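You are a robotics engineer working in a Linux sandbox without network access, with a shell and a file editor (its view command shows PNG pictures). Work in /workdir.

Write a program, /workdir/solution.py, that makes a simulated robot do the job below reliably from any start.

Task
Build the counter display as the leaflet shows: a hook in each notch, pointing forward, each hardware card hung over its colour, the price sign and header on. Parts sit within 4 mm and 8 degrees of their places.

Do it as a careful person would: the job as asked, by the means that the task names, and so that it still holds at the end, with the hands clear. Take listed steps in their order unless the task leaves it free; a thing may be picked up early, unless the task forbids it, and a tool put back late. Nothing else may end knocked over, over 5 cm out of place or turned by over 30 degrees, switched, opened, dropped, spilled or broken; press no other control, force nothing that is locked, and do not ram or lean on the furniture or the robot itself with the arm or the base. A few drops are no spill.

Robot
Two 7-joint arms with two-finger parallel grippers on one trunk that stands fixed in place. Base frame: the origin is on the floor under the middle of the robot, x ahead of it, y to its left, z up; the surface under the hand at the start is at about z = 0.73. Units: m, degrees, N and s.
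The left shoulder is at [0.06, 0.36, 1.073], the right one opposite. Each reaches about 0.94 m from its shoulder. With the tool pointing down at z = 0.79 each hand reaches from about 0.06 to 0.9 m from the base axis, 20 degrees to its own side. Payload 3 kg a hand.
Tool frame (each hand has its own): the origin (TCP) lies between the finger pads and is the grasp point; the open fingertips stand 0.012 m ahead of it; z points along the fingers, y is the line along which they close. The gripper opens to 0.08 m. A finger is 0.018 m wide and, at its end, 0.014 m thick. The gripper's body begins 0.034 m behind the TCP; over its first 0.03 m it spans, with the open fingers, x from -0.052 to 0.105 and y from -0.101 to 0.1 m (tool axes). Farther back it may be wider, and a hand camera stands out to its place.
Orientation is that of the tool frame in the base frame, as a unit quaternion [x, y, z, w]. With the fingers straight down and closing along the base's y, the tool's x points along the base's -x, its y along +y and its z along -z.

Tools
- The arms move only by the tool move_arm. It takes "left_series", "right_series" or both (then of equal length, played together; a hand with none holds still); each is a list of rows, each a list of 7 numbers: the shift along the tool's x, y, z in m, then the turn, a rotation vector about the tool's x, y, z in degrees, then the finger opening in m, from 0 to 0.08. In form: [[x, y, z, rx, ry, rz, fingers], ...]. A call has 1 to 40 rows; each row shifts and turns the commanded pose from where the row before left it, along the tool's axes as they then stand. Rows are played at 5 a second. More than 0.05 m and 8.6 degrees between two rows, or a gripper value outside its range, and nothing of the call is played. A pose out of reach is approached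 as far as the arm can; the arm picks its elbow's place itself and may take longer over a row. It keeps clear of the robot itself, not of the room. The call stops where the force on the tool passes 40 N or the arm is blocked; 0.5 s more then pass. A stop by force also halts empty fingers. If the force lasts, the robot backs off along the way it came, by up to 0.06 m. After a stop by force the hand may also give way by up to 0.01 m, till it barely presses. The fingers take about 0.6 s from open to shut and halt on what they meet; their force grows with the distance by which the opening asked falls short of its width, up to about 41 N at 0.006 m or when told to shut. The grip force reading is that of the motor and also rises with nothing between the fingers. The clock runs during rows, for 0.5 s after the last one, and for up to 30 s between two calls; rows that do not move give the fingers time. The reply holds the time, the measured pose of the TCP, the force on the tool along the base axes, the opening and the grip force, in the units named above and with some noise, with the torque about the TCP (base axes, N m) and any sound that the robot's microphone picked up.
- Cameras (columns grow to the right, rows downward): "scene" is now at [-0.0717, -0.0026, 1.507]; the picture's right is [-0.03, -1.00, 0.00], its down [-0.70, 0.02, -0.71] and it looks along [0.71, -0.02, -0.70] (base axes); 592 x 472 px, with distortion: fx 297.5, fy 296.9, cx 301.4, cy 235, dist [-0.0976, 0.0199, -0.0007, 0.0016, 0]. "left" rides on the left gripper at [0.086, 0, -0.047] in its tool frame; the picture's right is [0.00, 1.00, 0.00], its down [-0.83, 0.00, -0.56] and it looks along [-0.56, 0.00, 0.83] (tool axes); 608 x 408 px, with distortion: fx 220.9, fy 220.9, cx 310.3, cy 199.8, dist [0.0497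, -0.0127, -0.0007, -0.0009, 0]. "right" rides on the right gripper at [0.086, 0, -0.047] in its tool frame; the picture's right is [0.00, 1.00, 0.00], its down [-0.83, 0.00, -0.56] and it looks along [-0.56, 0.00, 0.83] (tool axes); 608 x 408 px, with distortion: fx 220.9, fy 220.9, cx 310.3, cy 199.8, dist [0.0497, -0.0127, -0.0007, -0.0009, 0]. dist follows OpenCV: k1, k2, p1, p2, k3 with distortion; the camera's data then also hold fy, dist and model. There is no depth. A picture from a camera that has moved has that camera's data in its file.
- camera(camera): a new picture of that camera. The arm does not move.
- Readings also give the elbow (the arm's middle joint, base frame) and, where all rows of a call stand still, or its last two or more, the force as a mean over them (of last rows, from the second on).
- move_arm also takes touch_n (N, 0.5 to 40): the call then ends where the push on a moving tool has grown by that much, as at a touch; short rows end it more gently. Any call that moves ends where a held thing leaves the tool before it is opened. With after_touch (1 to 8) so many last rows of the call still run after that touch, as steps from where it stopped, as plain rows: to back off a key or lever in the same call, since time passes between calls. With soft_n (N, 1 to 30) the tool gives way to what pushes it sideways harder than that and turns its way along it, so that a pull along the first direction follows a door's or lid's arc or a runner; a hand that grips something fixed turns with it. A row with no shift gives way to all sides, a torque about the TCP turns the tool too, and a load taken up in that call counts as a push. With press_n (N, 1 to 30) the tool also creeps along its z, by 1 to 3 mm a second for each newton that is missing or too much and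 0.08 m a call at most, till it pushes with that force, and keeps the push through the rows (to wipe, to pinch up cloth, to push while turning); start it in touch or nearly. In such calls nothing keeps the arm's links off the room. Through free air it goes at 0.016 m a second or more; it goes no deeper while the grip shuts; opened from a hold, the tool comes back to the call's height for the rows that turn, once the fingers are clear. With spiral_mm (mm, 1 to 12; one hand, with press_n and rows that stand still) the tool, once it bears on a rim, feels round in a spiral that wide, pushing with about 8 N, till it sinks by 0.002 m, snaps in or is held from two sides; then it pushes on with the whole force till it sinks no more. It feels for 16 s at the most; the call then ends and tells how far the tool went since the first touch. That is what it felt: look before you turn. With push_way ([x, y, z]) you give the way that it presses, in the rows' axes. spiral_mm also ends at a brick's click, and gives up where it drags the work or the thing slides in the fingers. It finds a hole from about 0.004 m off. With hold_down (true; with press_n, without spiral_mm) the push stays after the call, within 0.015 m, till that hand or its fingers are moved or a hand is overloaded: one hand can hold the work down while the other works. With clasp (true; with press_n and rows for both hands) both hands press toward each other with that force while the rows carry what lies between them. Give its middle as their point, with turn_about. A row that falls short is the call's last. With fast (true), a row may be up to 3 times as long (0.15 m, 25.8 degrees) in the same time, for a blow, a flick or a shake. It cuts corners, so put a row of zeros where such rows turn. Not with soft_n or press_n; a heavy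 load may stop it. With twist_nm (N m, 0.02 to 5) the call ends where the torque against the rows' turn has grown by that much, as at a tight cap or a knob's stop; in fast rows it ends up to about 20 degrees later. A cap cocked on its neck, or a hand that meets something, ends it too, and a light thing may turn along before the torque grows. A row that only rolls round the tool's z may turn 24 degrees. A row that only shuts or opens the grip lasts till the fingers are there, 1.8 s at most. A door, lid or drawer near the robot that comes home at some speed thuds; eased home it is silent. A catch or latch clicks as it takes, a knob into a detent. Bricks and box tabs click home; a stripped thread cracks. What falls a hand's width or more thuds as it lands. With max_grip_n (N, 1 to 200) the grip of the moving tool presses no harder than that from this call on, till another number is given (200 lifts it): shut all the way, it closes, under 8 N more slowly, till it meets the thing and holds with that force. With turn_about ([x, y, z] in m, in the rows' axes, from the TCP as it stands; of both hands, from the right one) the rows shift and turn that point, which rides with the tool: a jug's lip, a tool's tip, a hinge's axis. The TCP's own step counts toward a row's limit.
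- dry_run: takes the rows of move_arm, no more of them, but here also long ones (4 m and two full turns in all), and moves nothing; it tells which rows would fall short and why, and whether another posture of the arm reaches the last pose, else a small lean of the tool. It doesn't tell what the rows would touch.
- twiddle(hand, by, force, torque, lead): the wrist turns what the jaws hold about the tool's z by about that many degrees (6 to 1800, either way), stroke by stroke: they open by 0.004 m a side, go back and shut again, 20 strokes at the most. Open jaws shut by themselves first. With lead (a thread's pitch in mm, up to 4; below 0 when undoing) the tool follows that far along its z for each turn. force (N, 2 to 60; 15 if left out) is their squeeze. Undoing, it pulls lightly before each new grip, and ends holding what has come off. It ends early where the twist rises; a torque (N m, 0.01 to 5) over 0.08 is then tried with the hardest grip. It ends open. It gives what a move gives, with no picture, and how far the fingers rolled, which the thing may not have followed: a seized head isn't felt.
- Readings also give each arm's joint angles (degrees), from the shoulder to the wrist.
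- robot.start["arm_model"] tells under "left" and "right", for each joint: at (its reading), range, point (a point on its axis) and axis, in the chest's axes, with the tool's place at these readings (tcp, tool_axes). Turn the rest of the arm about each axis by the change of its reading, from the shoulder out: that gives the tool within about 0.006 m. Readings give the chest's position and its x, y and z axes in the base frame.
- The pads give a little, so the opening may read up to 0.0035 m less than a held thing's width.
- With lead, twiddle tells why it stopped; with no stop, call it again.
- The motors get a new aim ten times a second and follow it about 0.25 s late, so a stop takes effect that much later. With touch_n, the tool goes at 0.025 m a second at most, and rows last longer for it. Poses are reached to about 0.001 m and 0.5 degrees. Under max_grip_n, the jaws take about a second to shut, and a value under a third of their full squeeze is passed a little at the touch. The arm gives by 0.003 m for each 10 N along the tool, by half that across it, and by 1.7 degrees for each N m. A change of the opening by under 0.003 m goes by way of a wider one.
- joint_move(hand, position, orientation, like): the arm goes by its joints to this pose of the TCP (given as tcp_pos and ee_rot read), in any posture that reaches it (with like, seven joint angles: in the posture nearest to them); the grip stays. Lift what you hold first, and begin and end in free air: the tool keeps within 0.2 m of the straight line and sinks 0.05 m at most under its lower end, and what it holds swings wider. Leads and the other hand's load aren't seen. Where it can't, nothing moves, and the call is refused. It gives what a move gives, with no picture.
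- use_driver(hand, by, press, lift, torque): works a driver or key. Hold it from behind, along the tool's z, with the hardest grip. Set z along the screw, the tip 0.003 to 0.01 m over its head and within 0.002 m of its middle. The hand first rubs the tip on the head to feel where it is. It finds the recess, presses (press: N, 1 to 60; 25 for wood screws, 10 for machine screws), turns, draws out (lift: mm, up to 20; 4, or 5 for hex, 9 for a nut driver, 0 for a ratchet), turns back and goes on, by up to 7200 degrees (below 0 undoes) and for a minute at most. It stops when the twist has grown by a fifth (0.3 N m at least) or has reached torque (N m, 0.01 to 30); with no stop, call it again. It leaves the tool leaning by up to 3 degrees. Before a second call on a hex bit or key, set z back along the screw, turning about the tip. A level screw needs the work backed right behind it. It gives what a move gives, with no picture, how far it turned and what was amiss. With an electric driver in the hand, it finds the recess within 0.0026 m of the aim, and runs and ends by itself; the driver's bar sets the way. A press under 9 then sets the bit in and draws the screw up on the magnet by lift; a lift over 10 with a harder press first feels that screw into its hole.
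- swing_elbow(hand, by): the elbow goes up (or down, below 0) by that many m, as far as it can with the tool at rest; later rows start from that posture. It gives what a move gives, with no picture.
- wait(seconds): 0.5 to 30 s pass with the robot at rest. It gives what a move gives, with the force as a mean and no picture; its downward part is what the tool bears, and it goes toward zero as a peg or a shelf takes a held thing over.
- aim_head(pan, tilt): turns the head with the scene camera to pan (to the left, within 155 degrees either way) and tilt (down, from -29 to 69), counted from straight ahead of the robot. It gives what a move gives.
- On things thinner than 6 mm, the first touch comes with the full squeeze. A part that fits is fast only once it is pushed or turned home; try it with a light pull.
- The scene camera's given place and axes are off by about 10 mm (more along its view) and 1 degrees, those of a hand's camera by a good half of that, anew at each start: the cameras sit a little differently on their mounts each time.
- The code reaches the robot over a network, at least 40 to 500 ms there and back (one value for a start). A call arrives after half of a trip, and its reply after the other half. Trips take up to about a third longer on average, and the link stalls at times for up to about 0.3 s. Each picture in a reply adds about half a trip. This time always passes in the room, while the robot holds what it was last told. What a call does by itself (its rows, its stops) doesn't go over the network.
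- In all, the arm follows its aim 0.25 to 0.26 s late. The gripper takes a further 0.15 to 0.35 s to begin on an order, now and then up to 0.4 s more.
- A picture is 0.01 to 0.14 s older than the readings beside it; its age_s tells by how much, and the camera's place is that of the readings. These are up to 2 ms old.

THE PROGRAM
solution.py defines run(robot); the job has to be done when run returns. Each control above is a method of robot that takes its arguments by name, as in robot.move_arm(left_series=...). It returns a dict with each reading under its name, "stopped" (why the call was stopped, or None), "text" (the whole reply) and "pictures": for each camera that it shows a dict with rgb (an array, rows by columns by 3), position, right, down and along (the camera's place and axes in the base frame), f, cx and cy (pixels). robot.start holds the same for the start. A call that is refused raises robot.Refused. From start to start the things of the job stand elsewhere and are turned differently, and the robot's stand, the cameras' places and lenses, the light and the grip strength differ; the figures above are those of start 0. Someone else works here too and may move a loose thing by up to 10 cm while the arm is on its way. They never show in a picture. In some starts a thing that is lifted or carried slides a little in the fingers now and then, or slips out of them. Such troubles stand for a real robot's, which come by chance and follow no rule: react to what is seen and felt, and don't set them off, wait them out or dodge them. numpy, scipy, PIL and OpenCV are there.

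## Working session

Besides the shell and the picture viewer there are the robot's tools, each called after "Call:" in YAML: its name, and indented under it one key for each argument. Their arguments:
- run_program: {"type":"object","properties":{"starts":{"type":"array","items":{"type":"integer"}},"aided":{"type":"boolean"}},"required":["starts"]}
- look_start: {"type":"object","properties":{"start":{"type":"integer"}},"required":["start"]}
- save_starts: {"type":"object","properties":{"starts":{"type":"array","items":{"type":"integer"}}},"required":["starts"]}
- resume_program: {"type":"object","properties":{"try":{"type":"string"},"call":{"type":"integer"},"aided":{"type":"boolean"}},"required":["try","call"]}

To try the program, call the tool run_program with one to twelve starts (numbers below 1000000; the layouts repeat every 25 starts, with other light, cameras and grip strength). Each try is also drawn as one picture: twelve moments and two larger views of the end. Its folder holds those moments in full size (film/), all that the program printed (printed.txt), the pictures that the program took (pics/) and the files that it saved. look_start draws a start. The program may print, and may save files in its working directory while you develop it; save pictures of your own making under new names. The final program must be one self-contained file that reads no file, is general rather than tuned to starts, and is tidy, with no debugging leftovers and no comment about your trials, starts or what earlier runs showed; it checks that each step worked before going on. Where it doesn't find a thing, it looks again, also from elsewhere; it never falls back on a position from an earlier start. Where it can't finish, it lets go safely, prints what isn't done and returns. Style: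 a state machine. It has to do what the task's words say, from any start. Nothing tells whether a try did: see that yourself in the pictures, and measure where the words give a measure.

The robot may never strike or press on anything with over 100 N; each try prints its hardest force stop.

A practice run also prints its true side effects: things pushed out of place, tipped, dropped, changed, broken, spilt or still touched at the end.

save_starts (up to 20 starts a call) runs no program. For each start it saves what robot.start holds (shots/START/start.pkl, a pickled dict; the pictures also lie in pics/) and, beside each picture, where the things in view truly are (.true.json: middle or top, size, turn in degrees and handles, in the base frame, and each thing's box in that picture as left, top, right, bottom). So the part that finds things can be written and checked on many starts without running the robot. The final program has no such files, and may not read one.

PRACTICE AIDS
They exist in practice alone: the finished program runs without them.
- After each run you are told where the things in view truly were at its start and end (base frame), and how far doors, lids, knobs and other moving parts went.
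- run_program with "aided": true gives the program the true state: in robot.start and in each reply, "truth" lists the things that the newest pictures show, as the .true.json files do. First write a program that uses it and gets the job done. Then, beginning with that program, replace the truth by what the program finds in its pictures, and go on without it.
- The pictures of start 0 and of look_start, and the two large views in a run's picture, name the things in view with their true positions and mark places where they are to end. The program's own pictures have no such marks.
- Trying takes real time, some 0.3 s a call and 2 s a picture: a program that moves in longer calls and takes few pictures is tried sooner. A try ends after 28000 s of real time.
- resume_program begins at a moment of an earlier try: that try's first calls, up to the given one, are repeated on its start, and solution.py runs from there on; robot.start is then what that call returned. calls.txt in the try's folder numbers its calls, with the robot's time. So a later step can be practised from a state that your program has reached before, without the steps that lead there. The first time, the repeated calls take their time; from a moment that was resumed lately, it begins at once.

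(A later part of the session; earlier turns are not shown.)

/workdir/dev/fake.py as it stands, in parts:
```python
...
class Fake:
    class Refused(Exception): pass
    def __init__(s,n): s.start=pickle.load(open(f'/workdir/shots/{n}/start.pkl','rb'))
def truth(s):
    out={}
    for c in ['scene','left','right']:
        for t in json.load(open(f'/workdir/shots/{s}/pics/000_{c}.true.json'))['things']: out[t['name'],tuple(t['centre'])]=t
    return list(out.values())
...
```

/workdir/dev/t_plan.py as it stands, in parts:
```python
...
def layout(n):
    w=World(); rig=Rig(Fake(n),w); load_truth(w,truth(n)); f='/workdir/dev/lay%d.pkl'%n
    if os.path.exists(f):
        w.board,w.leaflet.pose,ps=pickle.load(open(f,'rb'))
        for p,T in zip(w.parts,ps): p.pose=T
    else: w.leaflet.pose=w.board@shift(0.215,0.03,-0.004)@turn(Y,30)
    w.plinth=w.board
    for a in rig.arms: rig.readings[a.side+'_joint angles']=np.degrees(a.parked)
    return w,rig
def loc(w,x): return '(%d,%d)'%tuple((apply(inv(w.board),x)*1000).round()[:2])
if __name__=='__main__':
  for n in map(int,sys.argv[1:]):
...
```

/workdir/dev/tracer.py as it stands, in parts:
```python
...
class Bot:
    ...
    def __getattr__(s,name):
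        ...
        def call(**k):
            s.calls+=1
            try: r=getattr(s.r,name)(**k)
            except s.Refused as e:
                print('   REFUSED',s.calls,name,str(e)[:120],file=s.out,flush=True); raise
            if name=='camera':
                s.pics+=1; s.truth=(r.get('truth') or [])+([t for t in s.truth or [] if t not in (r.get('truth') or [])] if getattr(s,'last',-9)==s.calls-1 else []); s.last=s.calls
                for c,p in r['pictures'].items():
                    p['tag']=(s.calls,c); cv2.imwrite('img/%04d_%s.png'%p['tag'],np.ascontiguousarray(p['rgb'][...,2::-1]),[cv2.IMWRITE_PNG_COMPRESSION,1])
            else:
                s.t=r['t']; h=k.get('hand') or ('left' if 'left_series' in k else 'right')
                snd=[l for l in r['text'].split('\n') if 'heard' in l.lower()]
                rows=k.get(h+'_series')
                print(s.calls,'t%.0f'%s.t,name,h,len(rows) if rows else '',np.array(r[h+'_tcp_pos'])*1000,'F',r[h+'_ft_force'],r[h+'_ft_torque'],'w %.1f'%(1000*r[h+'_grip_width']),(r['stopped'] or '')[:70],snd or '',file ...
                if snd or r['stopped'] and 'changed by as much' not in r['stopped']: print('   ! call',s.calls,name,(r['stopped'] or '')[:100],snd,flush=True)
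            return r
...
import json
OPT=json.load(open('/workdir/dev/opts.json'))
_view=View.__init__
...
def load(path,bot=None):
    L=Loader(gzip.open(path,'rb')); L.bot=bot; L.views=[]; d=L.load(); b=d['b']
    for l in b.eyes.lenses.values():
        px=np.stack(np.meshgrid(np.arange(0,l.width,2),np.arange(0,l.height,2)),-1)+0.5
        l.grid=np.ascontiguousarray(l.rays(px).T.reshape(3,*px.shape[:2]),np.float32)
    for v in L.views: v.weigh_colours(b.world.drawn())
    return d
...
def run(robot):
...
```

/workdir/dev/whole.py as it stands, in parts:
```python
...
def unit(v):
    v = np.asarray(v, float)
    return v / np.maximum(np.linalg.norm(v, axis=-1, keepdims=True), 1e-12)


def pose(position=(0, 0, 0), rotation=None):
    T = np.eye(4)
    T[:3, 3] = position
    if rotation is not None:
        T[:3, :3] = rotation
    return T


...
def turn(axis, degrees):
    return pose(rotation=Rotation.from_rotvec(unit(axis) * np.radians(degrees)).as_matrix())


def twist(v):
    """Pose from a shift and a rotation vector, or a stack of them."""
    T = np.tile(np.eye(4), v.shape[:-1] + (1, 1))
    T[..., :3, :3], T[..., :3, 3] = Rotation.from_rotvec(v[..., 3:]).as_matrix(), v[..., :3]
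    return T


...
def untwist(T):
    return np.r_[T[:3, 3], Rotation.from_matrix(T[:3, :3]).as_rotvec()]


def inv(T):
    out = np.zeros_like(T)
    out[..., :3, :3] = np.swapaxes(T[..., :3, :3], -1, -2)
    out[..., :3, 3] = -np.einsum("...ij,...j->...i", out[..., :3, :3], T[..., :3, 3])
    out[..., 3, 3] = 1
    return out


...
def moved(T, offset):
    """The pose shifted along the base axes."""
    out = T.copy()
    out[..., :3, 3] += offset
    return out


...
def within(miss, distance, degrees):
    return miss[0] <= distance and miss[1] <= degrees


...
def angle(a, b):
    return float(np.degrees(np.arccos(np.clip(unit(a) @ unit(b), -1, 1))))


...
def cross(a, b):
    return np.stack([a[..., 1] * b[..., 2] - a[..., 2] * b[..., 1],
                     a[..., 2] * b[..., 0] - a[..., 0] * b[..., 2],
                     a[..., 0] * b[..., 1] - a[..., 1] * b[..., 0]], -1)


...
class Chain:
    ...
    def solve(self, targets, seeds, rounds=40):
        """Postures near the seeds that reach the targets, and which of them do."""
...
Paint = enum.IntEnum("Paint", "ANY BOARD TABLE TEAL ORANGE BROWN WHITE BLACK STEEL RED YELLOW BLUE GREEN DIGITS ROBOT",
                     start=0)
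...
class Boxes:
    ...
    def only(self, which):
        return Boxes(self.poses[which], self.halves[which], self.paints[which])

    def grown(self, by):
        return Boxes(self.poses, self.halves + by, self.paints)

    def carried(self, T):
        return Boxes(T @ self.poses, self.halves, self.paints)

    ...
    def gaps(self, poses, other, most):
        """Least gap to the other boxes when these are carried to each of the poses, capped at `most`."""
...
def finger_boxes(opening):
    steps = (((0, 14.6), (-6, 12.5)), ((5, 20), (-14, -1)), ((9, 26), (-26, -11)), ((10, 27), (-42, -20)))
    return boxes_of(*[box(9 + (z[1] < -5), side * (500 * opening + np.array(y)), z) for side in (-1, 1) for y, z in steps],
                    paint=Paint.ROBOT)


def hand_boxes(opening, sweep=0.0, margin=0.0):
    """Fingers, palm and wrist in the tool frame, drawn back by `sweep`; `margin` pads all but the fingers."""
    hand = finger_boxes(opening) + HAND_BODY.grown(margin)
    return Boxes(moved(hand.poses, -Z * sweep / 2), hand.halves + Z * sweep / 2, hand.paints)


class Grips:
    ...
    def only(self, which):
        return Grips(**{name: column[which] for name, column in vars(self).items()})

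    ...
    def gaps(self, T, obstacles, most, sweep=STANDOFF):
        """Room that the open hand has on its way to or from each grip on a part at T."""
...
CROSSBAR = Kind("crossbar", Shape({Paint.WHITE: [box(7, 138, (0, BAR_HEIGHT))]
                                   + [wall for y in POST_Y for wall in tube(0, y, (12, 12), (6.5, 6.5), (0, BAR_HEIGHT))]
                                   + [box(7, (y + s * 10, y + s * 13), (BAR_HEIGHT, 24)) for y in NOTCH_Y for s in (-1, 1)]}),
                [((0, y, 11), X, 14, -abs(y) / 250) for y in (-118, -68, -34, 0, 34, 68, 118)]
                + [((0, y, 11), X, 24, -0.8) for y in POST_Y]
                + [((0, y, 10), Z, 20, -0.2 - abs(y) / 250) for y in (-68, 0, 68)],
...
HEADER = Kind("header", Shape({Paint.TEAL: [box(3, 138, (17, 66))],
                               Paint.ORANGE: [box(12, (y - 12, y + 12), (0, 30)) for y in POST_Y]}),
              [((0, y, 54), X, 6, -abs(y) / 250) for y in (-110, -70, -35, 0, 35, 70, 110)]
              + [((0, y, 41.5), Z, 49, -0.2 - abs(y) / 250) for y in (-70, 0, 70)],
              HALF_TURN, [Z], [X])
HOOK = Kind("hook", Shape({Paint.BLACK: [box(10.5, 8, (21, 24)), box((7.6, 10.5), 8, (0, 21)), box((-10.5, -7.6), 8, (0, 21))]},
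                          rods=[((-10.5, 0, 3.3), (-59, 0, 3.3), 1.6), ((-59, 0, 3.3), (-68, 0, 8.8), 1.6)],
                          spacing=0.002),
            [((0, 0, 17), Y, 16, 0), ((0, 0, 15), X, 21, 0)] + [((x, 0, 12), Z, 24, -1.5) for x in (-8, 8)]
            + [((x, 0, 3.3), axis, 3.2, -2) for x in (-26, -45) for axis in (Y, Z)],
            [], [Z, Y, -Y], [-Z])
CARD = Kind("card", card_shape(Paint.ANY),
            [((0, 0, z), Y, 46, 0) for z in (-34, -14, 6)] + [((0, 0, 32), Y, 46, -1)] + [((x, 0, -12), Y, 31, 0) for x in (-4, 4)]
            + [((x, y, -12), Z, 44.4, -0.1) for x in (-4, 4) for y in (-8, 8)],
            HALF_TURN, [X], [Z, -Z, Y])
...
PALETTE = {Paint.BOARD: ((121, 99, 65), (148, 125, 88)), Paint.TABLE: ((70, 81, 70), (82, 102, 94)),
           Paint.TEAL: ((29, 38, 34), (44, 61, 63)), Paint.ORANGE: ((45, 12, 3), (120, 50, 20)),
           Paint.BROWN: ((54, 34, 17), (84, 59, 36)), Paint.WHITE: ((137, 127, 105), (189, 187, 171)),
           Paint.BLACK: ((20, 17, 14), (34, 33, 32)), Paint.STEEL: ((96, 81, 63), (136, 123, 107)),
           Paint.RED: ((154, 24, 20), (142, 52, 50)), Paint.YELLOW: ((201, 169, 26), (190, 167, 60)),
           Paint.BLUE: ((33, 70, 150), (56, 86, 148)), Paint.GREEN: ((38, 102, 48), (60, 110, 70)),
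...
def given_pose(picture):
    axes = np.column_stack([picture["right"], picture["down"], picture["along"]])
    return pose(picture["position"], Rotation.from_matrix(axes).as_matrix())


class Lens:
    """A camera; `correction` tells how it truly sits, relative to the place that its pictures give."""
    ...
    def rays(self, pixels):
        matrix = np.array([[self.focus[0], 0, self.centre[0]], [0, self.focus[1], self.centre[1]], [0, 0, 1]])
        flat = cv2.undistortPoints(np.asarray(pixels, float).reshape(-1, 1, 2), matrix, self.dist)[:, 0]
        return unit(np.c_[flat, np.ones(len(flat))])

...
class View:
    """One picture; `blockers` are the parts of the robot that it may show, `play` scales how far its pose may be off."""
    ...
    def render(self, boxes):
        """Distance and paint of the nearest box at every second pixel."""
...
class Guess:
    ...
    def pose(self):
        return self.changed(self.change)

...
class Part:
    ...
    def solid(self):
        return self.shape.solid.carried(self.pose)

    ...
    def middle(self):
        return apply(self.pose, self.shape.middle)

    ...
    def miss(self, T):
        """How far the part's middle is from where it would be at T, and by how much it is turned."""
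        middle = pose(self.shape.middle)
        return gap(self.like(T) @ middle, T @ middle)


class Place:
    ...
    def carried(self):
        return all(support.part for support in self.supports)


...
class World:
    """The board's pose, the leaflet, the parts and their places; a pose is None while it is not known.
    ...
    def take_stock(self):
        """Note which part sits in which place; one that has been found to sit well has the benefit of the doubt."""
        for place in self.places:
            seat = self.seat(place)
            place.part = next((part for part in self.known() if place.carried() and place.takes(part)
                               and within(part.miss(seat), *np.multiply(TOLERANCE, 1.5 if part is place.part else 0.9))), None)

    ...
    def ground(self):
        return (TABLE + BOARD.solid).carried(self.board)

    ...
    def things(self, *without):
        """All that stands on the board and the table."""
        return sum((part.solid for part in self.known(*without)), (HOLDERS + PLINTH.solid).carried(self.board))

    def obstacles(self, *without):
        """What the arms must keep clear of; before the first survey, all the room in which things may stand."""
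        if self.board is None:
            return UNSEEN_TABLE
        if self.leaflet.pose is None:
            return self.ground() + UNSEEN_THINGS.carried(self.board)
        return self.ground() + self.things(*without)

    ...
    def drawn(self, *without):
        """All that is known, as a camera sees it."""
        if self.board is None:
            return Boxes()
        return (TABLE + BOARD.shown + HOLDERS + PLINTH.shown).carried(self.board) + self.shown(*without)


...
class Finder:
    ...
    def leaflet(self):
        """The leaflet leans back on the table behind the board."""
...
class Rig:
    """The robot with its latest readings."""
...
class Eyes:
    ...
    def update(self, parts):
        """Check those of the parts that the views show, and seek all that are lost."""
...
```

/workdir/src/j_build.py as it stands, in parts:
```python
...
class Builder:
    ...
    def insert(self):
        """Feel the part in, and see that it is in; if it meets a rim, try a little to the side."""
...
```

```bash
cd /workdir/dev && cat > mock.py <<'EOF'
"""kinematic mock robot for shaking out logic errors: python mock.py LAYOUT [trouble rate] [seed]"""
import os,sys,json,pickle,copy
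sys.path.insert(0,'/workdir/dev')
import tracer
from tracer import *
def truth(s):
    out={}
    for c in ['scene','left','right']:
        for t in json.load(open(f'/workdir/shots/{s}/pics/000_{c}.true.json'))['things']: out[t['name'],tuple(t['centre'])]=t
    return list(out.values())
COL=np.array([(90,90,90)]+[np.mean(PALETTE[p],0) for p in list(Paint)[1:-1]]+[(60,60,62)],np.float32)
class Mock:
    class Refused(Exception): pass
    def __init__(s,n,rate,seed):
        s.start=pickle.load(open(f'/workdir/shots/{n}/start.pkl','rb')); s.w=w=World(); s.rate=rate; s.rnd=np.random.default_rng(seed)
        w.board,w.leaflet.pose,ps=pickle.load(open('/workdir/dev/lay%d.pkl'%n,'rb')); w.plinth=w.board
        for p,T in zip(w.parts,ps): p.pose=T
        rig=Rig(s,w); s.ch={a.side:a.chain for a in rig.arms}; s.q={a.side:a.posture for a in rig.arms}; s.wd={h:0.08 for h in s.q}
        s.aim={h:s.tool(h) for h in s.q}; s.load={h:None for h in s.q}; s.t=0; s.lens={}
        s.mount={a.side:inv(a.pose)@given_pose(s.start['pictures'][a.side]) for a in rig.arms}
        for c,p in s.start['pictures'].items():
            L=s.lens[c]=Lens(p); px=np.stack(np.meshgrid(np.arange(L.width*1.5),np.arange(L.height*1.5)),-1); px=(px+0.5)/1.5-0.5
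            L.grid=np.ascontiguousarray(L.rays(px).T.reshape(3,*px.shape[:2]),np.float32); L.focus=L.focus*3; L.centre=(L.centre+0.5)*3
    def tool(s,h): return s.ch[h].tool(s.q[h][None])[0]
    def reply(s,stopped=None):
        r=dict(t=s.t,stopped=stopped,text='',pictures={})
        for h in s.q:
            T=s.tool(h); r.update({h+'_tcp_pos':T[:3,3].tolist(),h+'_ee_rot':Rotation.from_matrix(T[:3,:3]).as_quat().tolist(),h+'_joint angles':np.degrees(s.q[h]).tolist(),h+'_grip_width':s.wd[h],h+'_ft_force':[0,0,0],h+'_ft_torque':[0,0,0]})
        return r
    def aim_head(s,pan,tilt): return s.reply()
    def carry(s,h):
        if s.load[h]: s.load[h][0].pose=s.tool(h)@s.load[h][1]
    def obst(s,p):
        o=s.w.obstacles(p)
        if p and p.kind is CARD: o=o.only(o.paints!=Paint.STEEL)
        if p and p.kind is HEADER: o=o.only(~((o.paints==Paint.BROWN)&(o.poses[:,2,3]>0.9)))
        return o
    def depth(s,h,wd=None):
        p=s.load[h] and s.load[h][0]; d=hand_boxes(wd or s.wd[h]).grown(-0.0005).gaps(s.tool(h)[None],s.w.obstacles(p),0.01)[0]
        return min(d,p.shape.solid.gaps(p.pose[None],s.obst(p),0.01)[0]) if p else d
    def drop(s,p):
        if p.kind is CARD:
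            for pl in s.w.places:
                if pl.kind is CARD and within(p.miss(s.w.board@pl.home),0.008,15): p.pose=moved(p.pose,Z*((s.w.board@pl.home)[2,3]-p.pose[2,3])); return
        P=np.array([moved(p.pose,-z*Z) for z in np.arange(0,0.4,0.0003)]); g=p.shape.solid.gaps(P,s.obst(p),0.001); k=(g<min(g[0],0)-0.0004).argmax()
        if k>50:
            print('   MOCK: fell',p.name,k*0.3)
            for _ in range(200):
                T=moved(turn(Z,s.rnd.uniform(0,360))@(p.kind.stable or p.kind.rests[1:])[0],[*(p.middle[:2]+s.rnd.normal(0,0.04,2)),0.74])
                if p.shape.solid.gaps(T[None],s.w.things(p),0.01)[0]>0.002 and p.shape.solid.gaps(T[None],s.w.ground(),0.01)[0]<0.001: p.pose=T; return
        p.pose=P[max(k-1,0)]
    def joint_move(s,hand,position,orientation,like):
        T=pose(position,Rotation.from_quat(orientation).as_matrix()); q,ok=s.ch[hand].solve(T,np.radians([like])); q0=s.q[hand]; d0=min(s.depth(hand),0)
        if not ok[0]: q=np.radians([like])
        for k,qq in enumerate(np.linspace(q0,q[0],12)):
            s.q[hand]=qq; s.carry(hand); s.aim[hand]=s.tool(hand)
            if s.depth(hand)<d0-0.001: print('   MOCK: HIT in joint move',s.depth(hand)); break
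            if k==6 and s.load[hand] and s.rnd.random()<s.rate:
                p,G=s.load[hand]
                if s.rnd.random()<0.3: print('   MOCK: slip',p.name); s.load[hand]=None; s.wd[hand]=0; s.drop(p); return s.reply('slipped')
                v=np.r_[s.rnd.normal(0,0.003,3)*(1,0,0.5),0,s.rnd.normal(0,0.1),0]; s.load[hand]=(p,twist(v)@G); print('   MOCK: slide',p.name,v*U)
        s.t+=3
        if not s.load[hand] and s.rnd.random()<s.rate/2:
            for p in s.w.parts:
                if np.linalg.norm(p.middle-T[:3,3])<0.09 and p.middle[2]<0.765 and p.kind in(HOOK,CARD,CROSSBAR):
                    N=moved(p.pose,[*s.rnd.uniform(-0.05,0.05,2),0])
                    if p.shape.solid.gaps(N[None],s.w.things(p),0.01)[0]>0.002 and abs(p.shape.solid.gaps(N[None],s.w.ground(),0.01)[0])<0.001: p.pose=N; print('   MOCK: moved',p.name); break
        return s.reply()
    def move_arm(s,touch_n=None,**k):
        h='left' if 'left_series' in k else 'right'; rows=k[h+'_series']; assert 1<=len(rows)<=40; s.t+=0.5
        for r in rows:
            assert np.linalg.norm(r[:3])<=0.05 and np.linalg.norm(r[3:6])<=8.6 and 0<=r[6]<=0.08,r
            d0=min(s.depth(h),0); q0=s.q[h]; s.t+=0.2
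            aim=s.aim[h]@twist(np.r_[r[:3],np.radians(r[3:6])]); s.q[h]=s.ch[h].solve(aim,q0[None])[0][0]; s.carry(h)
            if s.depth(h)<min(d0-0.0001,-0.0008):
                s.q[h]=q0; s.carry(h); s.aim[h]=s.tool(h); return s.reply('changed by as much' if touch_n else 'force')
            s.aim[h]=aim
            if s.load[h] and r[6]>s.wd[h]: p=s.load[h][0]; s.load[h]=None; s.drop(p)
            if not s.load[h]:
                if r[6]==0 and s.wd[h]>0:
                    T=s.tool(h); best=None
                    for p in s.w.parts:
                        g=p.kind.grips; L=inv(p.pose)@T
                        d=np.linalg.norm(g.poses[:,:3,3]-L[:3,3],axis=1)+0.01*np.abs(g.poses[:,:3,:3]-L[:3,:3]).max((1,2))
                        for tw in p.kind.twins[1:0]: pass
                        if d.min()<0.012 and (not best or d.min()<best[0]): best=(d.min(),p,g.only([d.argmin()]))
                    if best:
                        _,p,g=best; v=untwist(inv(g.poses[0])@inv(p.pose)@T)*(1,0,1,0,1,0); s.load[h]=(p,inv(g.poses[0]@twist(v))); s.wd[h]=g.widths[0]-0.0005; s.carry(h); continue
                s.wd[h]=r[6]
        return s.reply()
    def camera(s,camera):
        p=dict(s.start['pictures'][camera]); p.pop('tag',None); b=s.w.drawn()
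        for h in s.q:
            b+=(finger_boxes(s.wd[h]) if h==camera else hand_boxes(s.wd[h])).carried(s.tool(h))
        if camera!='scene':
            C=s.tool(camera)@s.mount[camera]; p.update(position=C[:3,3],right=C[:3,0],down=C[:3,1],along=C[:3,2])
        v=View.__new__(View); v.given=given_pose(p); v.lens=L=s.lens[camera]; d,paints=v.render(b)
        d=np.minimum(d,3); P=(L.grid*d).transpose(1,2,0); n=unit(cross(np.diff(P,axis=0,append=P[-1:]),np.diff(P,axis=1,append=P[:,-1:])))@v.given[:3,:3].T
        im=COL[paints]*(0.8+0.3*np.abs(n[...,2:])-0.15*np.abs(n[...,:1])); im=cv2.GaussianBlur(np.float32(im),(0,0),0.8)
        p['rgb']=np.uint8(np.clip(cv2.resize(im,(L.width,L.height),interpolation=cv2.INTER_AREA)+s.rnd.normal(0,1.5,(L.height,L.width,1)),0,255))
        r=s.reply(); r['pictures']={camera:p}; r['truth']=[dict(name=q.name,centre=q.middle.tolist(),yaw=0,tilt=round(angle(q.pose[:3,2],Z))) for q in s.w.parts]; return r
if __name__=='__main__':
    n=int(sys.argv[1]); rate=float((sys.argv[2:] or [0])[0]); seed=int((sys.argv[3:] or [0])[0])
    d='/workdir/runs/mock%d_%d'%(n,seed); shutil.rmtree(d,ignore_errors=True); os.makedirs(d); os.chdir(d); sys.stdout=open('printed.txt','w',1); sys.stderr=sys.stdout
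    tracer.OPT.update(troubles=99,seconds=9999); m=Mock(n,rate,seed); tracer.run(m)
    m.w.take_stock(); print('TRUE:',[p.name for p in m.w.places if not p.part] or 'all in place')
EOF
(timeout 570 python mock.py 10 &  timeout 570 python mock.py 19 0.12 1; wait); for r in mock10_0 mock19_1; do echo == $r; cut -c1-220 ../runs/$r/printed.txt | tail -45; done
```

```text
== mock10_0
    follow #2600 green card 2v trust 3.5 g/a 4.8 a 18266 e 0.85/1001 d 0.2 moved 0.2 0.1 err [-0.  -0.1  0.4] (yaw 0 tilt 90)
    hand #2605 1v trust 3.8 g/a 4.8 a 13283 e 0.90/407 d 0.4 slid [-0.1  0.   0.3 -0.1 -0.  -0. ] err [ 0.  -0.3  0.1] (yaw 0 tilt 90)
  carry #2605 t=3703
    hand #2609 1v trust 3.3 g/a 3.8 a 13282 e 0.86/404 d 0.4 slid [-0.2  0.  -0.1  0.1 -0.5  0.1] err [-0.1 -0.  -0.7] (yaw 0 tilt 3)
  watch #2609 t=3712
    observer dist 231 elev 19 az -72 along-y 0.89
    hand #2612 2v trust 2.9 g/a 3.6 a 14719 e 0.75/797 d 0.4 slid [ 0.1 -0.1 -0.  -0.2  0.1 -0. ] err [-0.2 -0.  -0.6] (yaw 0 tilt 3)
    gauge 2v seat [ 0.6 -0.1 -1.4  0.6  0.4 -1. ] part-seat [-66.7  -0.8  10.1   1.7   1.1   1.4] d 0.3 err [-0.1  0.1 -0.7] (yaw 0 tilt 3)
    hand #2615 2v trust 2.9 g/a 3.8 a 14455 e 0.74/769 d 0.4 slid [ 0.1  0.1  0.1 -0.1  0.4 -0.1] err [-0.  -0.  -0.5] (yaw 0 tilt 1)
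    gauge 2v seat [ 0.8 -0.3 -1.5  0.3  0.3 -1.1] part-seat [-47.    0.1   9.5   0.1  -0.2  -0.1] d 0.3 err [ 0.1 -0.  -0.7] (yaw 0 tilt 1)
    hand #2619 2v trust 2.8 g/a 4.3 a 12468 e 0.73/724 d 0.4 slid [ 0.1  0.  -0.1  0.2  0.  -0.1] err [-0.  -0.  -0.5] (yaw 0 tilt 0)
    gauge 2v seat [ 0.7 -0.  -1.6  0.5  0.2 -1.2] part-seat [ 0.1 -0.2  1.7 -0.1 -0.   0.4] d 0.3 err [ 0.  -0.  -0.6] (yaw 0 tilt 0)
  verify #2621 t=3728
    follow #2623 green card 2v trust 2.5 g/a 4.1 a 7737 e 0.68/842 d 0.3 moved 1.3 0.4 err [-0.3 -0.  -0.2] (yaw 0 tilt 0)
    gauge 2v seat [ 0.9 -0.2 -1.5  0.3  0.3 -1.3] part-seat [-0.1 -0.1  0.8  0.1  0.1  0.7] d 0.3 err [ 0.  -0.  -0.6] (yaw 0 tilt 0)
LEG header: header[-150    0   33] w6 right (tilt 45 az 90 cam -0.7) -> header (tilt 45 az 90 cam -0.7) real 517 cpu 507
  approach #2623 t=3728
    follow #2630 header 1v trust 2.7 g/a 4.8 a 5521 e 0.83/323 d 0.6 moved 0.8 0.0 err [ 0.1  0.8 -0.2] (yaw 0 tilt 0)
    follow #2632 header 2v trust 3.0 g/a 4.8 a 15313 e 0.85/627 d 0.5 moved 0.7 0.0 err [ 0.3  1.5 -0.1] (yaw 0 tilt 0)
    hand #2637 1v trust 2.7 g/a 3.2 a 19840 e 0.91/293 d 1.8 slid [0.3 0.1 0.1 0.1 1.  0. ] err [ 0.2  0.4 -2.3] (yaw 0 tilt 0)
  carry #2637 t=3753
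    hand #2640 1v trust 1.7 g/a 2.2 a 19841 e 0.90/293 d 1.9 slid [-0.   0.   0.1 -0.   0.2 -0. ] err [ 0.1  0.5 -2.7] (yaw 0 tilt 1)
  watch #2640 t=3759
    observer dist 238 elev 31 az 159 along-y 0.80
    hand #2643 2v trust 2.5 g/a 3.0 a 32862 e 0.81/1462 d 0.8 slid [ 0.   0.1 -0.7  0.  -1.2 -0.1] err [0.  0.4 0.2] (yaw 0 tilt 1)
    gauge 2v seat [ 0.4 -0.3  0.3  0.   0.   0. ] part-seat [ 0.3  0.8 48.5  1.  -0.1 -0.3] d 0.5 err [0.1 0.3 0.1] (yaw 0 tilt 1)
    hand #2646 2v trust 2.5 g/a 3.0 a 30845 e 0.81/1382 d 0.8 slid [-0.  -0.  -0.  -0.  -0.1  0. ] err [0.1 0.4 0.4] (yaw 0 tilt 0)
    gauge 2v seat [ 0.3 -0.3  0.6  0.   0.   0.1] part-seat [ 0.2 -0.  26.   0.1  0.  -0.1] d 0.6 err [0.1 0.3 0.4] (yaw 0 tilt 0)
    touch #2647 short [ 0. -0.  3.] F [0 0 0] [0 0 0]
    hand #2649 2v trust 2.7 g/a 3.3 a 29019 e 0.81/1311 d 0.9 slid [-0.1 -0.   0.2 -0.   0.   0. ] err [0.  0.5 0.3] (yaw 0 tilt 0)
    gauge 2v seat [-0.3 -0.5  0.4  0.   0.   0.3] part-seat [ 0.7  0.2 -1.  -0.1  0.  -0.2] d 0.5 err [0.1 0.4 0.2] (yaw 0 tilt 0)
  verify #2651 t=3772
    follow #2653 header 2v trust 2.8 g/a 4.5 a 15466 e 0.82/1394 d 0.7 moved 1.0 0.2 err [-0.2  0.3  0.5] (yaw 0 tilt 0)
    gauge 2v seat [-0.2 -0.7  0.5  0.   0.   0.3] part-seat [ 0.3 -0.  -1.  -0.  -0.2 -0.1] d 0.5 err [-0.1 -0.2  0.5] (yaw 0 tilt 0)
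  inspect #2653 t=3772
    follow #2663 crossbar 4v trust 0.4 g/a 1.3 a 18701 e 0.43/2683 d 0.6 moved 5.3 19.2 err [ 3.9  0.6 -4.1] (yaw 0 tilt 0)
    follow #2663 crossbar 4v trust 0.4 g/a 1.3 a 18305 e 0.42/2761 d 0.6 moved 5.7 20.1 err [ 4.1 -1.5 -4.1] (yaw 0 tilt 0)
    follow #2667 crossbar 5v trust 0.4 g/a 0.9 a 30112 e 0.70/4319 d 0.4 moved 0.1 0.4 err [ 0.1  0.2 -0.4] (yaw 0 tilt 0)
    gauge 5v seat [ 1.3 -2.6 -0.8 -1.7  0.4  1.3] part-seat [ 0.3  0.   0.9 -0.3 -0.8 -0.9] d 0.4 err [0.  0.1 0.3] (yaw 0 tilt 2)
    gauge 5v seat [ 1.4  0.  -1.1  0.2 -0.3 -0.1] part-seat [ 0.8 -0.3  1.2 -0.1 -1.2  0.2] d 0.4 err [0.  0.3 0.2] (yaw 0 tilt 2)
    gauge 5v seat [ 0.7  0.5 -0.9  0.4  0.2 -1.2] part-seat [ 0.1 -0.3  1.  -0.2  0.1  0.2] d 0.4 err [0.  0.3 0.2] (yaw 0 tilt 0)
  finish #2667 t=3799
Not done: hook over red, red card
end t=3805 real 526 cpu 516 mem 400 calls 2669 pics 934 troubles 34
TRUE: ['hook over red', 'red card']
== mock19_1
    hand #877 1v trust 2.3 g/a 2.8 a 4715 e 0.90/68 d 1.6 slid [ 0.  0.  0.  0. -0. -0.] err [-0.  -2.   0.2] (yaw 0 tilt 0)
  set_down #877 t=1130
    touch #879 short [ 0.  0. 15.] F [0 0 0] [0 0 0]
  verify #881 t=1138
    follow #882 header 1v trust 3.2 g/a 4.5 a 4697 e 0.89/448 d 1.2 moved 0.6 0.0 err [ 0.  -2.3  1. ] (yaw 0 tilt 0)
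LEG header: header[-150   50   33] w6 right (tilt 15 az 90 cam -0.3) -> header (tilt 15 az 90 cam -0.3) real 217 cpu 211
  approach #882 t=1138
    follow #884 header 1v trust 3.1 g/a 4.3 a 4897 e 0.88/463 d 1.1 moved 0.4 0.0 err [-0.  -1.9  1.1] (yaw 0 tilt 0)
    follow #886 header 2v trust 3.2 g/a 4.7 a 13607 e 0.89/803 d 1.0 moved 0.2 0.0 err [-0.  -2.1  1.1] (yaw 0 tilt 0)
    hand #891 1v trust 2.9 g/a 4.0 a 6808 e 0.92/101 d 1.4 slid [0.2 0.1 0.7 0.  0.  0. ] err [-0.1 -2.2  0.4] (yaw 0 tilt 0)
  carry #891 t=1150
    hand #894 1v trust 1.8 g/a 2.3 a 6786 e 0.76/100 d 1.5 slid [-0.  -0.1 -0.   0.   0.   0.1] err [-0.  -2.2  0.4] (yaw 0 tilt 0)
  watch #894 t=1156
    observer dist 243 elev 16 az 159 along-y 0.90
    hand #897 2v trust 2.5 g/a 3.0 a 19762 e 0.80/1104 d 1.1 slid [-0.4  0.1  0.2 -0.5 -0.1  0.1] err [-0.3 -1.7  0.3] (yaw 0 tilt 0)
    gauge 2v seat [-0.8  0.8  0.3  0.   0.  -0.3] part-seat [ 1.4  1.2 47.1  0.1  0.5  0.2] d 0.6 err [-0.4 -0.   0.2] (yaw 0 tilt 0)
    hand #900 2v trust 2.2 g/a 3.1 a 18659 e 0.71/1120 d 1.1 slid [ 0.  -0.1 -0.  -0.3  0.1  0.2] err [-0.5 -0.1  0.2] (yaw 0 tilt 0)
    gauge 2v seat [-1.5  1.6  0.2  0.   0.  -0.4] part-seat [ 0.7 -0.3 26.  -0.   0.2  0. ] d 0.6 err [-0.4  0.5  0.1] (yaw 0 tilt 0)
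    hand #904 2v trust 2.0 g/a 3.1 a 14456 e 0.69/777 d 1.2 slid [ 0.  -0.1 -0.4  0.   0.2  0.1] err [-0.3  0.2  0.5] (yaw 0 tilt 1)
    gauge 2v seat [-1.8  1.6  1.1  0.   0.  -0.4] part-seat [ 0.6  0.  -4.1 -0.1 -0.3 -0.1] d 0.8 err [-0.1  0.4  0.9] (yaw 0 tilt 1)
   MOCK: fell header 16.8
  verify #906 t=1169
    follow #908 header 2v trust -2.8 g/a -2.3 a 16614 e 0.12/1328 d 2.3 moved 37.2 41.0 err [-45.1 -69.6 162.2] (yaw 0 tilt 0)
    follow #911 header 3v trust -4.5 g/a -4.0 a 18183 e 0.11/2469 d 1.1 moved 2.4 1.0 err [-61.3 -48.9 185.8] (yaw 0 tilt 0)
    follow #913 header 4v trust -4.3 g/a -3.8 a 24115 e 0.16/3361 d 0.9 moved 2.9 0.9 err [-61.6 -48.8 185.3] (yaw 0 tilt 0)
    search header 4 views trust 2.7 g/a 4.4 a 13437 e 0.80/2947 d 0.5 [145  50  33] err [-0.2 -0.3  1.2] (yaw 0 tilt 0)
    gauge 4v seat [ 0.3  1.   0.7  0.   0.  -0.4] part-seat [  58.8   49.6 -186.6   -0.     0.8   -1.2] d 0.4 err [-0.3 -0.2  1.2] (yaw 0 tilt 0)
    gauge 5v seat [ 1.1  0.1  0.6  0.   0.  -0.1] part-seat [  58.5   50.2 -186.5   -0.     0.3   -1.5] d 0.3 err [-0.2 -0.1  1.3] (yaw 0 tilt 0)
the header sits badly and is taken again
LEG header: header[145  50  33] w6~~ right (tilt 22 az -2 cam +0.0) -> [-150.   25.   33.] (tilt 0 az -10 cam +0.0) real 226 cpu 220
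  approach #916 t=1184
    follow #920 header 1v trust 3.0 g/a 4.8 a 11746 e 0.85/921 d 0.4 moved 1.0 0.2 err [-0.3  0.7  0.8] (yaw 0 tilt 0)
    follow #922 header 2v trust 3.1 g/a 4.8 a 27677 e 0.86/1755 d 0.9 moved 3.2 0.2 err [-0.5 -2.5  1. ] (yaw 0 tilt 0)
    hand #927 1v trust 2.8 g/a 3.8 a 7133 e 0.84/357 d 1.1 slid [ 0.   0.1 -0.3  0.   0.3  0. ] err [-0.4 -2.5  0.7] (yaw 0 tilt 22)
  carry #927 t=1200
    hand #930 1v trust 3.0 g/a 4.7 a 7187 e 0.88/318 d 1.2 slid [ 0.3 -0.   0.1  0.1 -0.  -0. ] err [-0.  -2.8  0.7] (yaw 0 tilt 0)
  set_down #930 t=1206
    touch #932 short [ 0.  0. 15.] F [0 0 0] [0 0 0]
  verify #934 t=1214
    follow #935 header 1v trust 3.0 g/a 4.9 a 3935 e 0.86/644 d 0.5 moved 0.4 0.0 err [-0.  -2.6  1.3] (yaw 0 tilt 0)
  inspect #935 t=1214
  finish #943 t=1226
Not done: crossbar, hook over green, hook over blue, hook over yellow, hook over red, red card, yellow card, blue card, green card, header
end t=1229 real 229 cpu 223 mem 393 calls 944 pics 336 troubles 28
TRUE: ['crossbar', 'hook over green', 'hook over blue', 'hook over yellow', 'hook over red', 'red card', 'yellow card', 'blue card', 'green card', 'header']
```

```bash
cd /workdir && cut -c1-190 runs/mock10_0/printed.txt | grep -v "^    \(follow\|hand\|gauge\)\|^  \(carry\|set_down\|verify\|approach\|watch\)" | head -120
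```

```text
  survey #0 t=0
  board [724.3 -30.3 741.3] crossbar[-60   0  20]; header[-119   29   33]; post[100 240  95]; post[ 99 320  95]; price sign[-100 -300   21]; red card[ -79 -377    8]; yellow card[ 155 -136  
LEG right post: yellow card[ 155 -136    6] w44 right (tilt 15 az 4 cam -0.3) -> [ -60. -225.    7.] (tilt 15 az -0 cam -0.3) real 34 cpu 35
    touch #71 short [ 0.  0. 15.] F [0 0 0] [0 0 0]
LEG right post: post[100 240  95] w12 left (tilt 60 az 0 cam +0.9) -> right post (tilt 60 az -0 cam +0.9) real 38 cpu 38
    observer dist 262 elev 0 az -100 along-y 0.99
    observer dist 262 elev 0 az -100 along-y 0.99
    touch #103 short [0.  0.  4.4] F [0 0 0] [0 0 0]
LEG left post: post[ 99 320  95] w18 left (tilt 45 az -0 cam +0.7) -> left post (tilt 45 az -0 cam +0.7) real 44 cpu 43
    observer dist 257 elev 15 az -80 along-y 0.95
    touch #132 short [0.  0.  4.5] F [0 0 0] [0 0 0]
LEG price sign: price sign[-100 -300   21] w4 right (tilt 15 az 90 cam -0.3) -> price sign (tilt 15 az 90 cam -0.3) real 49 cpu 48
    observer dist 216 elev 16 az 119 along-y 0.48
    touch #162 short [-0.   0.   4.4] F [0 0 0] [0 0 0]
LEG crossbar: crossbar[-60   0  20] w24 right (tilt 15 az 85 cam -0.3) -> crossbar (tilt 15 az 90 cam -0.3) real 53 cpu 52
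    observer dist 225 elev 29 az 164 along-y 0.84
    touch #193 short [ 0.   0.  39.7] F [0 0 0] [0 0 0]
    touch #198 short [ 0.1  0.1 39.7] F [0 0 0] [0 0 0]
    touch #203 short [-0.   0.2 39.7] F [0 0 0] [0 0 0]
    touch #208 short [ 0.1  0.  42.7] F [0 0 0] [0 0 0]
    touch #213 short [-0.   0.  42.6] F [0 0 0] [0 0 0]
    touch #218 short [ 0.1 -0.  42.7] F [0 0 0] [0 0 0]
    touch #223 short [-0.  -0.1 42.5] F [0 0 0] [0 0 0]
    touch #228 short [ 0.   0.1 42.8] F [0 0 0] [0 0 0]
    touch #233 short [-0.1  0.  39.6] F [0 0 0] [0 0 0]
    touch #238 short [ 0.2 -0.  42.8] F [0 0 0] [0 0 0]
    touch #243 short [-0.1  0.  42.6] F [0 0 0] [0 0 0]
    touch #248 short [ 0.1 -0.  42.7] F [0 0 0] [0 0 0]
insert: the crossbar does not go into its place
  recover #249 t=336
  RE-ROUTE crossbar: crossbar[ 84  -1 265] w24 right (tilt 15 az 91 cam -0.3) -> [-15. -50.  22.] (tilt 15 az 90 cam -0.3) real 69 cpu 67
    touch #258 short [ 0.   0.  12.5] F [0 0 0] [0 0 0]
LEG crossbar: crossbar[-15 -49  11] w24 right (tilt 30 az 90 cam +0.5) -> crossbar (tilt 30 az 90 cam +0.5) real 70 cpu 68
    observer dist 225 elev 29 az 164 along-y 0.84
    touch #282 short [ 0.   0.  42.6] F [0 0 0] [0 0 0]
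    touch #288 short [ 0.   0.  42.6] F [0 0 0] [0 0 0]
    touch #293 short [ 0.1 -0.1 39.7] F [0 0 0] [0 0 0]
    touch #299 short [ 0.1  0.  42.7] F [0 0 0] [0 0 0]
    touch #305 short [ 0.   0.  42.7] F [0 0 0] [0 0 0]
    touch #310 short [ 0.1  0.  42.6] F [0 0 0] [0 0 0]
    touch #316 short [ 0.   0.  39.7] F [0 0 0] [0 0 0]
    touch #322 short [ 0.   0.  42.7] F [0 0 0] [0 0 0]
    touch #328 short [ 0.   0.  42.7] F [0 0 0] [0 0 0]
    touch #334 short [ 0.  -0.  42.7] F [0 0 0] [0 0 0]
    touch #339 short [ 0.1 -0.1 42.6] F [0 0 0] [0 0 0]
    touch #345 short [ 0.   0.  42.7] F [0 0 0] [0 0 0]
insert: the crossbar does not go into its place
  recover #346 t=432
  RE-ROUTE crossbar: crossbar[ 81   4 265] w24 right (tilt 30 az 89 cam +0.5) -> [-15. -25.  12.] (tilt 30 az 91 cam +0.5) real 85 cpu 83
    touch #355 short [ 0.  0. 15.] F [0 0 0] [0 0 0]
LEG crossbar: crossbar[-15 -25  12] w24 right (tilt 30 az 90 cam +0.5) -> crossbar (tilt 30 az 88 cam +0.5) real 86 cpu 84
    observer dist 230 elev 28 az -176 along-y 0.88
    touch #377 short [ 0.   0.  42.6] F [0 0 0] [0 0 0]
    touch #383 short [ 0.   0.  42.6] F [0 0 0] [0 0 0]
    touch #389 short [ 0.   0.  42.7] F [0 0 0] [0 0 0]
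    touch #395 short [ 0.   0.  42.7] F [0 0 0] [0 0 0]
    touch #401 short [ 0.  -0.  42.7] F [0 0 0] [0 0 0]
    touch #407 short [ 0.  -0.  42.6] F [0 0 0] [0 0 0]
    touch #413 short [ 0.   0.  39.7] F [0 0 0] [0 0 0]
    touch #419 short [ 0.   0.  42.7] F [0 0 0] [0 0 0]
    touch #425 short [ 0.   0.  42.7] F [0 0 0] [0 0 0]
    touch #431 short [ 0.  -0.  42.7] F [0 0 0] [0 0 0]
    touch #437 short [ 0.1  0.  42.7] F [0 0 0] [0 0 0]
    touch #443 short [ 0.   0.  42.7] F [0 0 0] [0 0 0]
insert: the crossbar does not go into its place
  recover #444 t=523
  RE-ROUTE crossbar: crossbar[ 83  -2 265] w24 right (tilt 30 az 91 cam +0.5) -> [-15. -25.  12.] (tilt 30 az 90 cam +0.5) real 100 cpu 98
    touch #453 short [ 0.   0.  13.8] F [0 0 0] [0 0 0]
LEG crossbar: crossbar[-15 -25  11] w24 right (tilt 15 az 90 cam -0.3) -> crossbar (tilt 15 az 90 cam -0.3) real 101 cpu 98
    observer dist 238 elev 12 az -177 along-y 0.98
    touch #478 short [ 0.   0.  42.6] F [0 0 0] [0 0 0]
    touch #484 short [ 0.   0.  42.6] F [0 0 0] [0 0 0]
    touch #489 short [ 0.1 -0.1 39.7] F [0 0 0] [0 0 0]
    touch #494 short [ 0.2  0.  42.7] F [0 0 0] [0 0 0]
    touch #499 short [-0.  -0.  42.6] F [0 0 0] [0 0 0]
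    touch #504 short [ 0.1 -0.  42.7] F [0 0 0] [0 0 0]
    touch #510 short [ 0.   0.  42.7] F [0 0 0] [0 0 0]
    touch #515 short [ 0.3  0.  42.7] F [0 0 0] [0 0 0]
    touch #520 short [-0.1 -0.  39.6] F [0 0 0] [0 0 0]
    touch #525 short [ 0.1  0.1 42.7] F [0 0 0] [0 0 0]
    touch #530 short [-0.1 -0.1 42.6] F [0 0 0] [0 0 0]
    touch #535 short [ 0.1 -0.1 42.7] F [0 0 0] [0 0 0]
insert: the crossbar does not go into its place
  recover #536 t=619
  RE-ROUTE crossbar: crossbar[ 85  -1 265] w24 right (tilt 15 az 92 cam -0.3) -> [-15. -50.  12.] (tilt 15 az 91 cam -0.3) real 115 cpu 113
    touch #545 short [ 0.  0. 15.] F [0 0 0] [0 0 0]
LEG crossbar: crossbar[-15 -49  11] w24 right (tilt 15 az 90 cam -0.3) -> crossbar (tilt 15 az 90 cam -0.3) real 116 cpu 114
    observer dist 225 elev 29 az 164 along-y 0.84
    touch #568 short [ 0.   0.  39.8] F [0 0 0] [0 0 0]
    touch #573 short [ 0.   0.1 39.6] F [0 0 0] [0 0 0]
    touch #578 short [-0.1 -0.1 39.7] F [0 0 0] [0 0 0]
    touch #583 short [ 0.2 -0.  42.7] F [0 0 0] [0 0 0]
    touch #588 short [-0.   0.  39.8] F [0 0 0] [0 0 0]
    touch #593 short [-0.   0.1 44.1] F [0 0 0] [0 0 0]
    touch #598 short [-0.1  0.  42.6] F [0 0 0] [0 0 0]
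    touch #603 short [ 0.2 -0.1 42.7] F [0 0 0] [0 0 0]
    touch #608 short [-0.1  0.  39.7] F [0 0 0] [0 0 0]
    touch #613 short [ 0.1 -0.  42.7] F [0 0 0] [0 0 0]
    touch #618 short [-0.  -0.  42.6] F [0 0 0] [0 0 0]
    touch #623 short [ 0.1  0.1 42.7] F [0 0 0] [0 0 0]
insert: the crossbar does not go into its place
  recover #624 t=710
  RE-ROUTE crossbar: crossbar[ 85  -1 265] w24 right (tilt 15 az 90 cam -0.3) -> [-15. -50.  12.] (tilt 15 az 90 cam -0.3) real 132 cpu 129
    touch #633 short [ 0.  0. 15.] F [0 0 0] [0 0 0]
LEG crossbar: crossbar[-15 -49  11] w24 right (tilt 30 az 90 cam +0.5) -> crossbar (tilt 30 az 90 cam +0.5) real 133 cpu 130
    observer dist 225 elev 29 az 164 along-y 0.84
    touch #657 short [ 0.   0.  42.6] F [0 0 0] [0 0 0]
    touch #663 short [ 0.   0.  42.6] F [0 0 0] [0 0 0]
    touch #669 short [ 0.   0.  42.7] F [0 0 0] [0 0 0]
    touch #675 short [ 0.1  0.  42.7] F [0 0 0] [0 0 0]
    touch #681 short [ 0.   0.  42.7] F [0 0 0] [0 0 0]
    touch #687 short [ 0.  -0.  42.6] F [0 0 0] [0 0 0]
    touch #693 short [ 0.   0.  42.7] F [0 0 0] [0 0 0]
    touch #699 short [ 0.   0.  42.7] F [0 0 0] [0 0 0]
    touch #705 short [ 0.   0.  42.7] F [0 0 0] [0 0 0]
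    touch #711 short [ 0.  -0.  42.7] F [0 0 0] [0 0 0]
    touch #717 short [ 0.1  0.  42.7] F [0 0 0] [0 0 0]
    touch #723 short [ 0.   0.  42.7] F [0 0 0] [0 0 0]
insert: the crossbar does not go into its place
  recover #724 t=806
```

```bash
cd /workdir && cut -c1-190 runs/mock19_1/printed.txt | grep -v "^    \(follow\|hand\|gauge\)\|^  \(carry\|set_down\|verify\|approach\|watch\)" | head -90
```

```text
  survey #0 t=0
    search crossbar 14 views trust 1.2 g/a 4.2 a 17564 e 0.55/5927 d 0.4 [-22 -29  15] err [ 0.1  0.2 -1.6] (yaw 0 tilt 23)
  board [ 725.  -129.7  741.1] crossbar[-22 -30  16]; header[-125    0   33]; post[100 240  95]; post[100 320  96]; price sign[-100 -300   20]; red card[-124 -210    8]; yellow card[-133 -34
LEG right post: crossbar[-22 -30  16] w14 right (tilt 23 az -179 cam +0.0) -> [-60. 250.  12.] (tilt 0 az -10 cam +0.0) real 36 cpu 37
    touch #73 short [ 0.   0.  13.8] F [0 0 0] [0 0 0]
LEG right post: post[100 240  95] w18 right (tilt 45 az 2 cam +0.7) -> right post (tilt 45 az -0 cam +0.7) real 46 cpu 45
    observer dist 261 elev 0 az 100 along-y 0.99
    touch #99 short [ 0. -0.  3.] F [0 0 0] [0 0 0]
LEG left post: post[100 320  96] w18 left (tilt 45 az 0 cam +0.7) -> left post (tilt 45 az -0 cam +0.7) real 50 cpu 48
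    observer dist 257 elev 15 az -80 along-y 0.95
    touch #129 short [0.  0.  4.4] F [0 0 0] [0 0 0]
LEG price sign: price sign[-100 -300   20] w4 right (tilt 15 az 90 cam -0.3) -> price sign (tilt 15 az 91 cam -0.3) real 54 cpu 53
    observer dist 264 elev 2 az 141 along-y 0.77
    touch #159 short [-0.   0.   4.4] F [0 0 0] [0 0 0]
LEG crossbar: crossbar[-60 250  10] w14 right (tilt 15 az 90 cam -0.3) -> crossbar (tilt 15 az 90 cam -0.3) real 58 cpu 57
    observer dist 243 elev 12 az 157 along-y 0.90
    touch #190 short [ 0.   0.  41.2] F [0 0 0] [0 0 0]
    touch #196 short [ 0.   0.  42.6] F [0 0 0] [0 0 0]
    touch #202 short [ 0.   0.  42.7] F [0 0 0] [0 0 0]
    touch #208 short [ 0.1  0.  44.1] F [0 0 0] [0 0 0]
    touch #214 short [ 0.   0.  44.1] F [0 0 0] [0 0 0]
    touch #220 short [ 0.  -0.  42.6] F [0 0 0] [0 0 0]
    touch #226 short [ 0.   0.  44.1] F [0 0 0] [0 0 0]
    touch #232 short [ 0.1  0.  44.1] F [0 0 0] [0 0 0]
    touch #238 short [ 0.1  0.  44.1] F [0 0 0] [0 0 0]
    touch #244 short [ 0.   0.  44.1] F [0 0 0] [0 0 0]
    touch #250 short [ 0.1  0.  42.7] F [0 0 0] [0 0 0]
    touch #256 short [ 0.   0.  44.1] F [0 0 0] [0 0 0]
insert: the crossbar does not go into its place
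  recover #257 t=340
  RE-ROUTE crossbar: crossbar[ 82   4 265] w14 right (tilt 15 az 92 cam -0.3) -> [-60. 250.  12.] (tilt 15 az 93 cam -0.3) real 74 cpu 72
    touch #266 short [ 0.  0. 15.] F [0 0 0] [0 0 0]
LEG crossbar: crossbar[-60 250  11] w14 right (tilt 15 az 90 cam +0.3) -> crossbar (tilt 15 az 89 cam +0.3) real 75 cpu 73
    observer dist 246 elev 12 az 138 along-y 0.73
    touch #291 short [ 0.   0.  42.6] F [0 0 0] [0 0 0]
    touch #297 short [ 0.   0.  42.6] F [0 0 0] [0 0 0]
    touch #302 short [ 0.2 -0.1 42.6] F [0 0 0] [0 0 0]
    touch #308 short [ 0.1  0.  42.7] F [0 0 0] [0 0 0]
    touch #313 short [ 0.1 -0.  42.7] F [0 0 0] [0 0 0]
    touch #318 short [ 0.1 -0.1 42.7] F [0 0 0] [0 0 0]
    touch #324 short [ 0.   0.  42.7] F [0 0 0] [0 0 0]
    touch #330 short [ 0.1  0.  42.7] F [0 0 0] [0 0 0]
    touch #335 short [ 0.1 -0.1 42.7] F [0 0 0] [0 0 0]
    touch #341 short [ 0.   0.  42.7] F [0 0 0] [0 0 0]
    touch #346 short [ 0.  -0.1 42.7] F [0 0 0] [0 0 0]
    touch #351 short [ 0.1 -0.1 42.6] F [0 0 0] [0 0 0]
insert: the crossbar does not go into its place
  recover #352 t=436
  RE-ROUTE crossbar: crossbar[ 80   5 265] w14 right (tilt 15 az 92 cam +0.3) -> [-45. 250.  12.] (tilt 15 az 92 cam +0.3) real 89 cpu 87
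   MOCK: slide crossbar [ 1.8  0.   1.5  0.  -3.7  0. ]
    touch #363 short [ 0.   0.  16.3] F [0 0 0] [0 0 0]
LEG crossbar: crossbar[-45 253  12] w24 left (tilt 45 az -90 cam +0.7) -> crossbar (tilt 45 az -90 cam +0.7) real 91 cpu 89
    observer dist 230 elev 28 az 176 along-y 0.88
    touch #389 short [ 0.  -0.  42.6] F [0 0 0] [0 0 0]
    touch #395 short [ 0.  -0.  42.6] F [0 0 0] [0 0 0]
    touch #401 short [ 0.  -0.  42.7] F [0 0 0] [0 0 0]
    touch #407 short [ 0.1 -0.  42.7] F [0 0 0] [0 0 0]
    touch #413 short [ 0.  -0.  42.7] F [0 0 0] [0 0 0]
    touch #418 short [-0.1 -0.  42.6] F [0 0 0] [0 0 0]
    touch #424 short [ 0.  -0.  42.7] F [0 0 0] [0 0 0]
    touch #430 short [ 0.1 -0.  42.7] F [0 0 0] [0 0 0]
    touch #436 short [ 0.  -0.  42.7] F [0 0 0] [0 0 0]
    touch #442 short [ 0.  -0.  42.7] F [0 0 0] [0 0 0]
    touch #448 short [ 0.1 -0.  42.7] F [0 0 0] [0 0 0]
    touch #454 short [ 0.  -0.  42.7] F [0 0 0] [0 0 0]
insert: the crossbar does not go into its place
  recover #455 t=539
  RE-ROUTE crossbar: crossbar[ 83   6 265] w24 left (tilt 45 az -91 cam +0.7) -> [-30. 250.  15.] (tilt 45 az -91 cam +0.7) real 105 cpu 103
   MOCK: slide crossbar [-3.   0.  -2.   0.   1.4  0. ]
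    touch #467 short [ 0.  -0.  12.5] F [0 0 0] [0 0 0]
LEG crossbar: crossbar[-30 250  12] w24 left (tilt 30 az -90 cam -0.5) -> crossbar (tilt 30 az -91 cam -0.5) real 107 cpu 105
    observer dist 230 elev 28 az 176 along-y 0.88
    touch #490 short [ 0.  -0.  42.6] F [0 0 0] [0 0 0]
    touch #496 short [ 0.  -0.  42.6] F [0 0 0] [0 0 0]
    touch #502 short [ 0.1 -0.  42.7] F [0 0 0] [0 0 0]
    touch #507 short [ 0.1  0.  42.6] F [0 0 0] [0 0 0]
    touch #512 short [-0.1 -0.  42.7] F [0 0 0] [0 0 0]
    touch #517 short [ 0.  -0.2 41.2] F [0 0 0] [0 0 0]
    touch #522 short [-0.  -0.1 42.6] F [0 0 0] [0 0 0]
    touch #528 short [-0.  -0.  44.1] F [0 0 0] [0 0 0]
    touch #534 short [ 0.1 -0.1 42.7] F [0 0 0] [0 0 0]
    touch #539 short [ 0.   0.  41.2] F [0 0 0] [0 0 0]
    touch #545 short [ 0.  -0.  41.2] F [0 0 0] [0 0 0]
    touch #551 short [ 0.1 -0.  42.7] F [0 0 0] [0 0 0]
insert: the crossbar does not go into its place
  recover #552 t=634
  RE-ROUTE crossbar: crossbar[ 87   5 266] w24 left (tilt 30 az -91 cam -0.5) -> [-30. 250.  15.] (tilt 30 az -91 cam -0.5) real 122 cpu 119
    touch #560 short [ 0.  -0.  13.8] F [0 0 0] [0 0 0]
LEG crossbar: crossbar[-30 249  12] w14 right (tilt 15 az -90 cam +0.3) -> crossbar (tilt 15 az -90 cam +0.3) real 122 cpu 119
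approach: the right arm finds no free way
```

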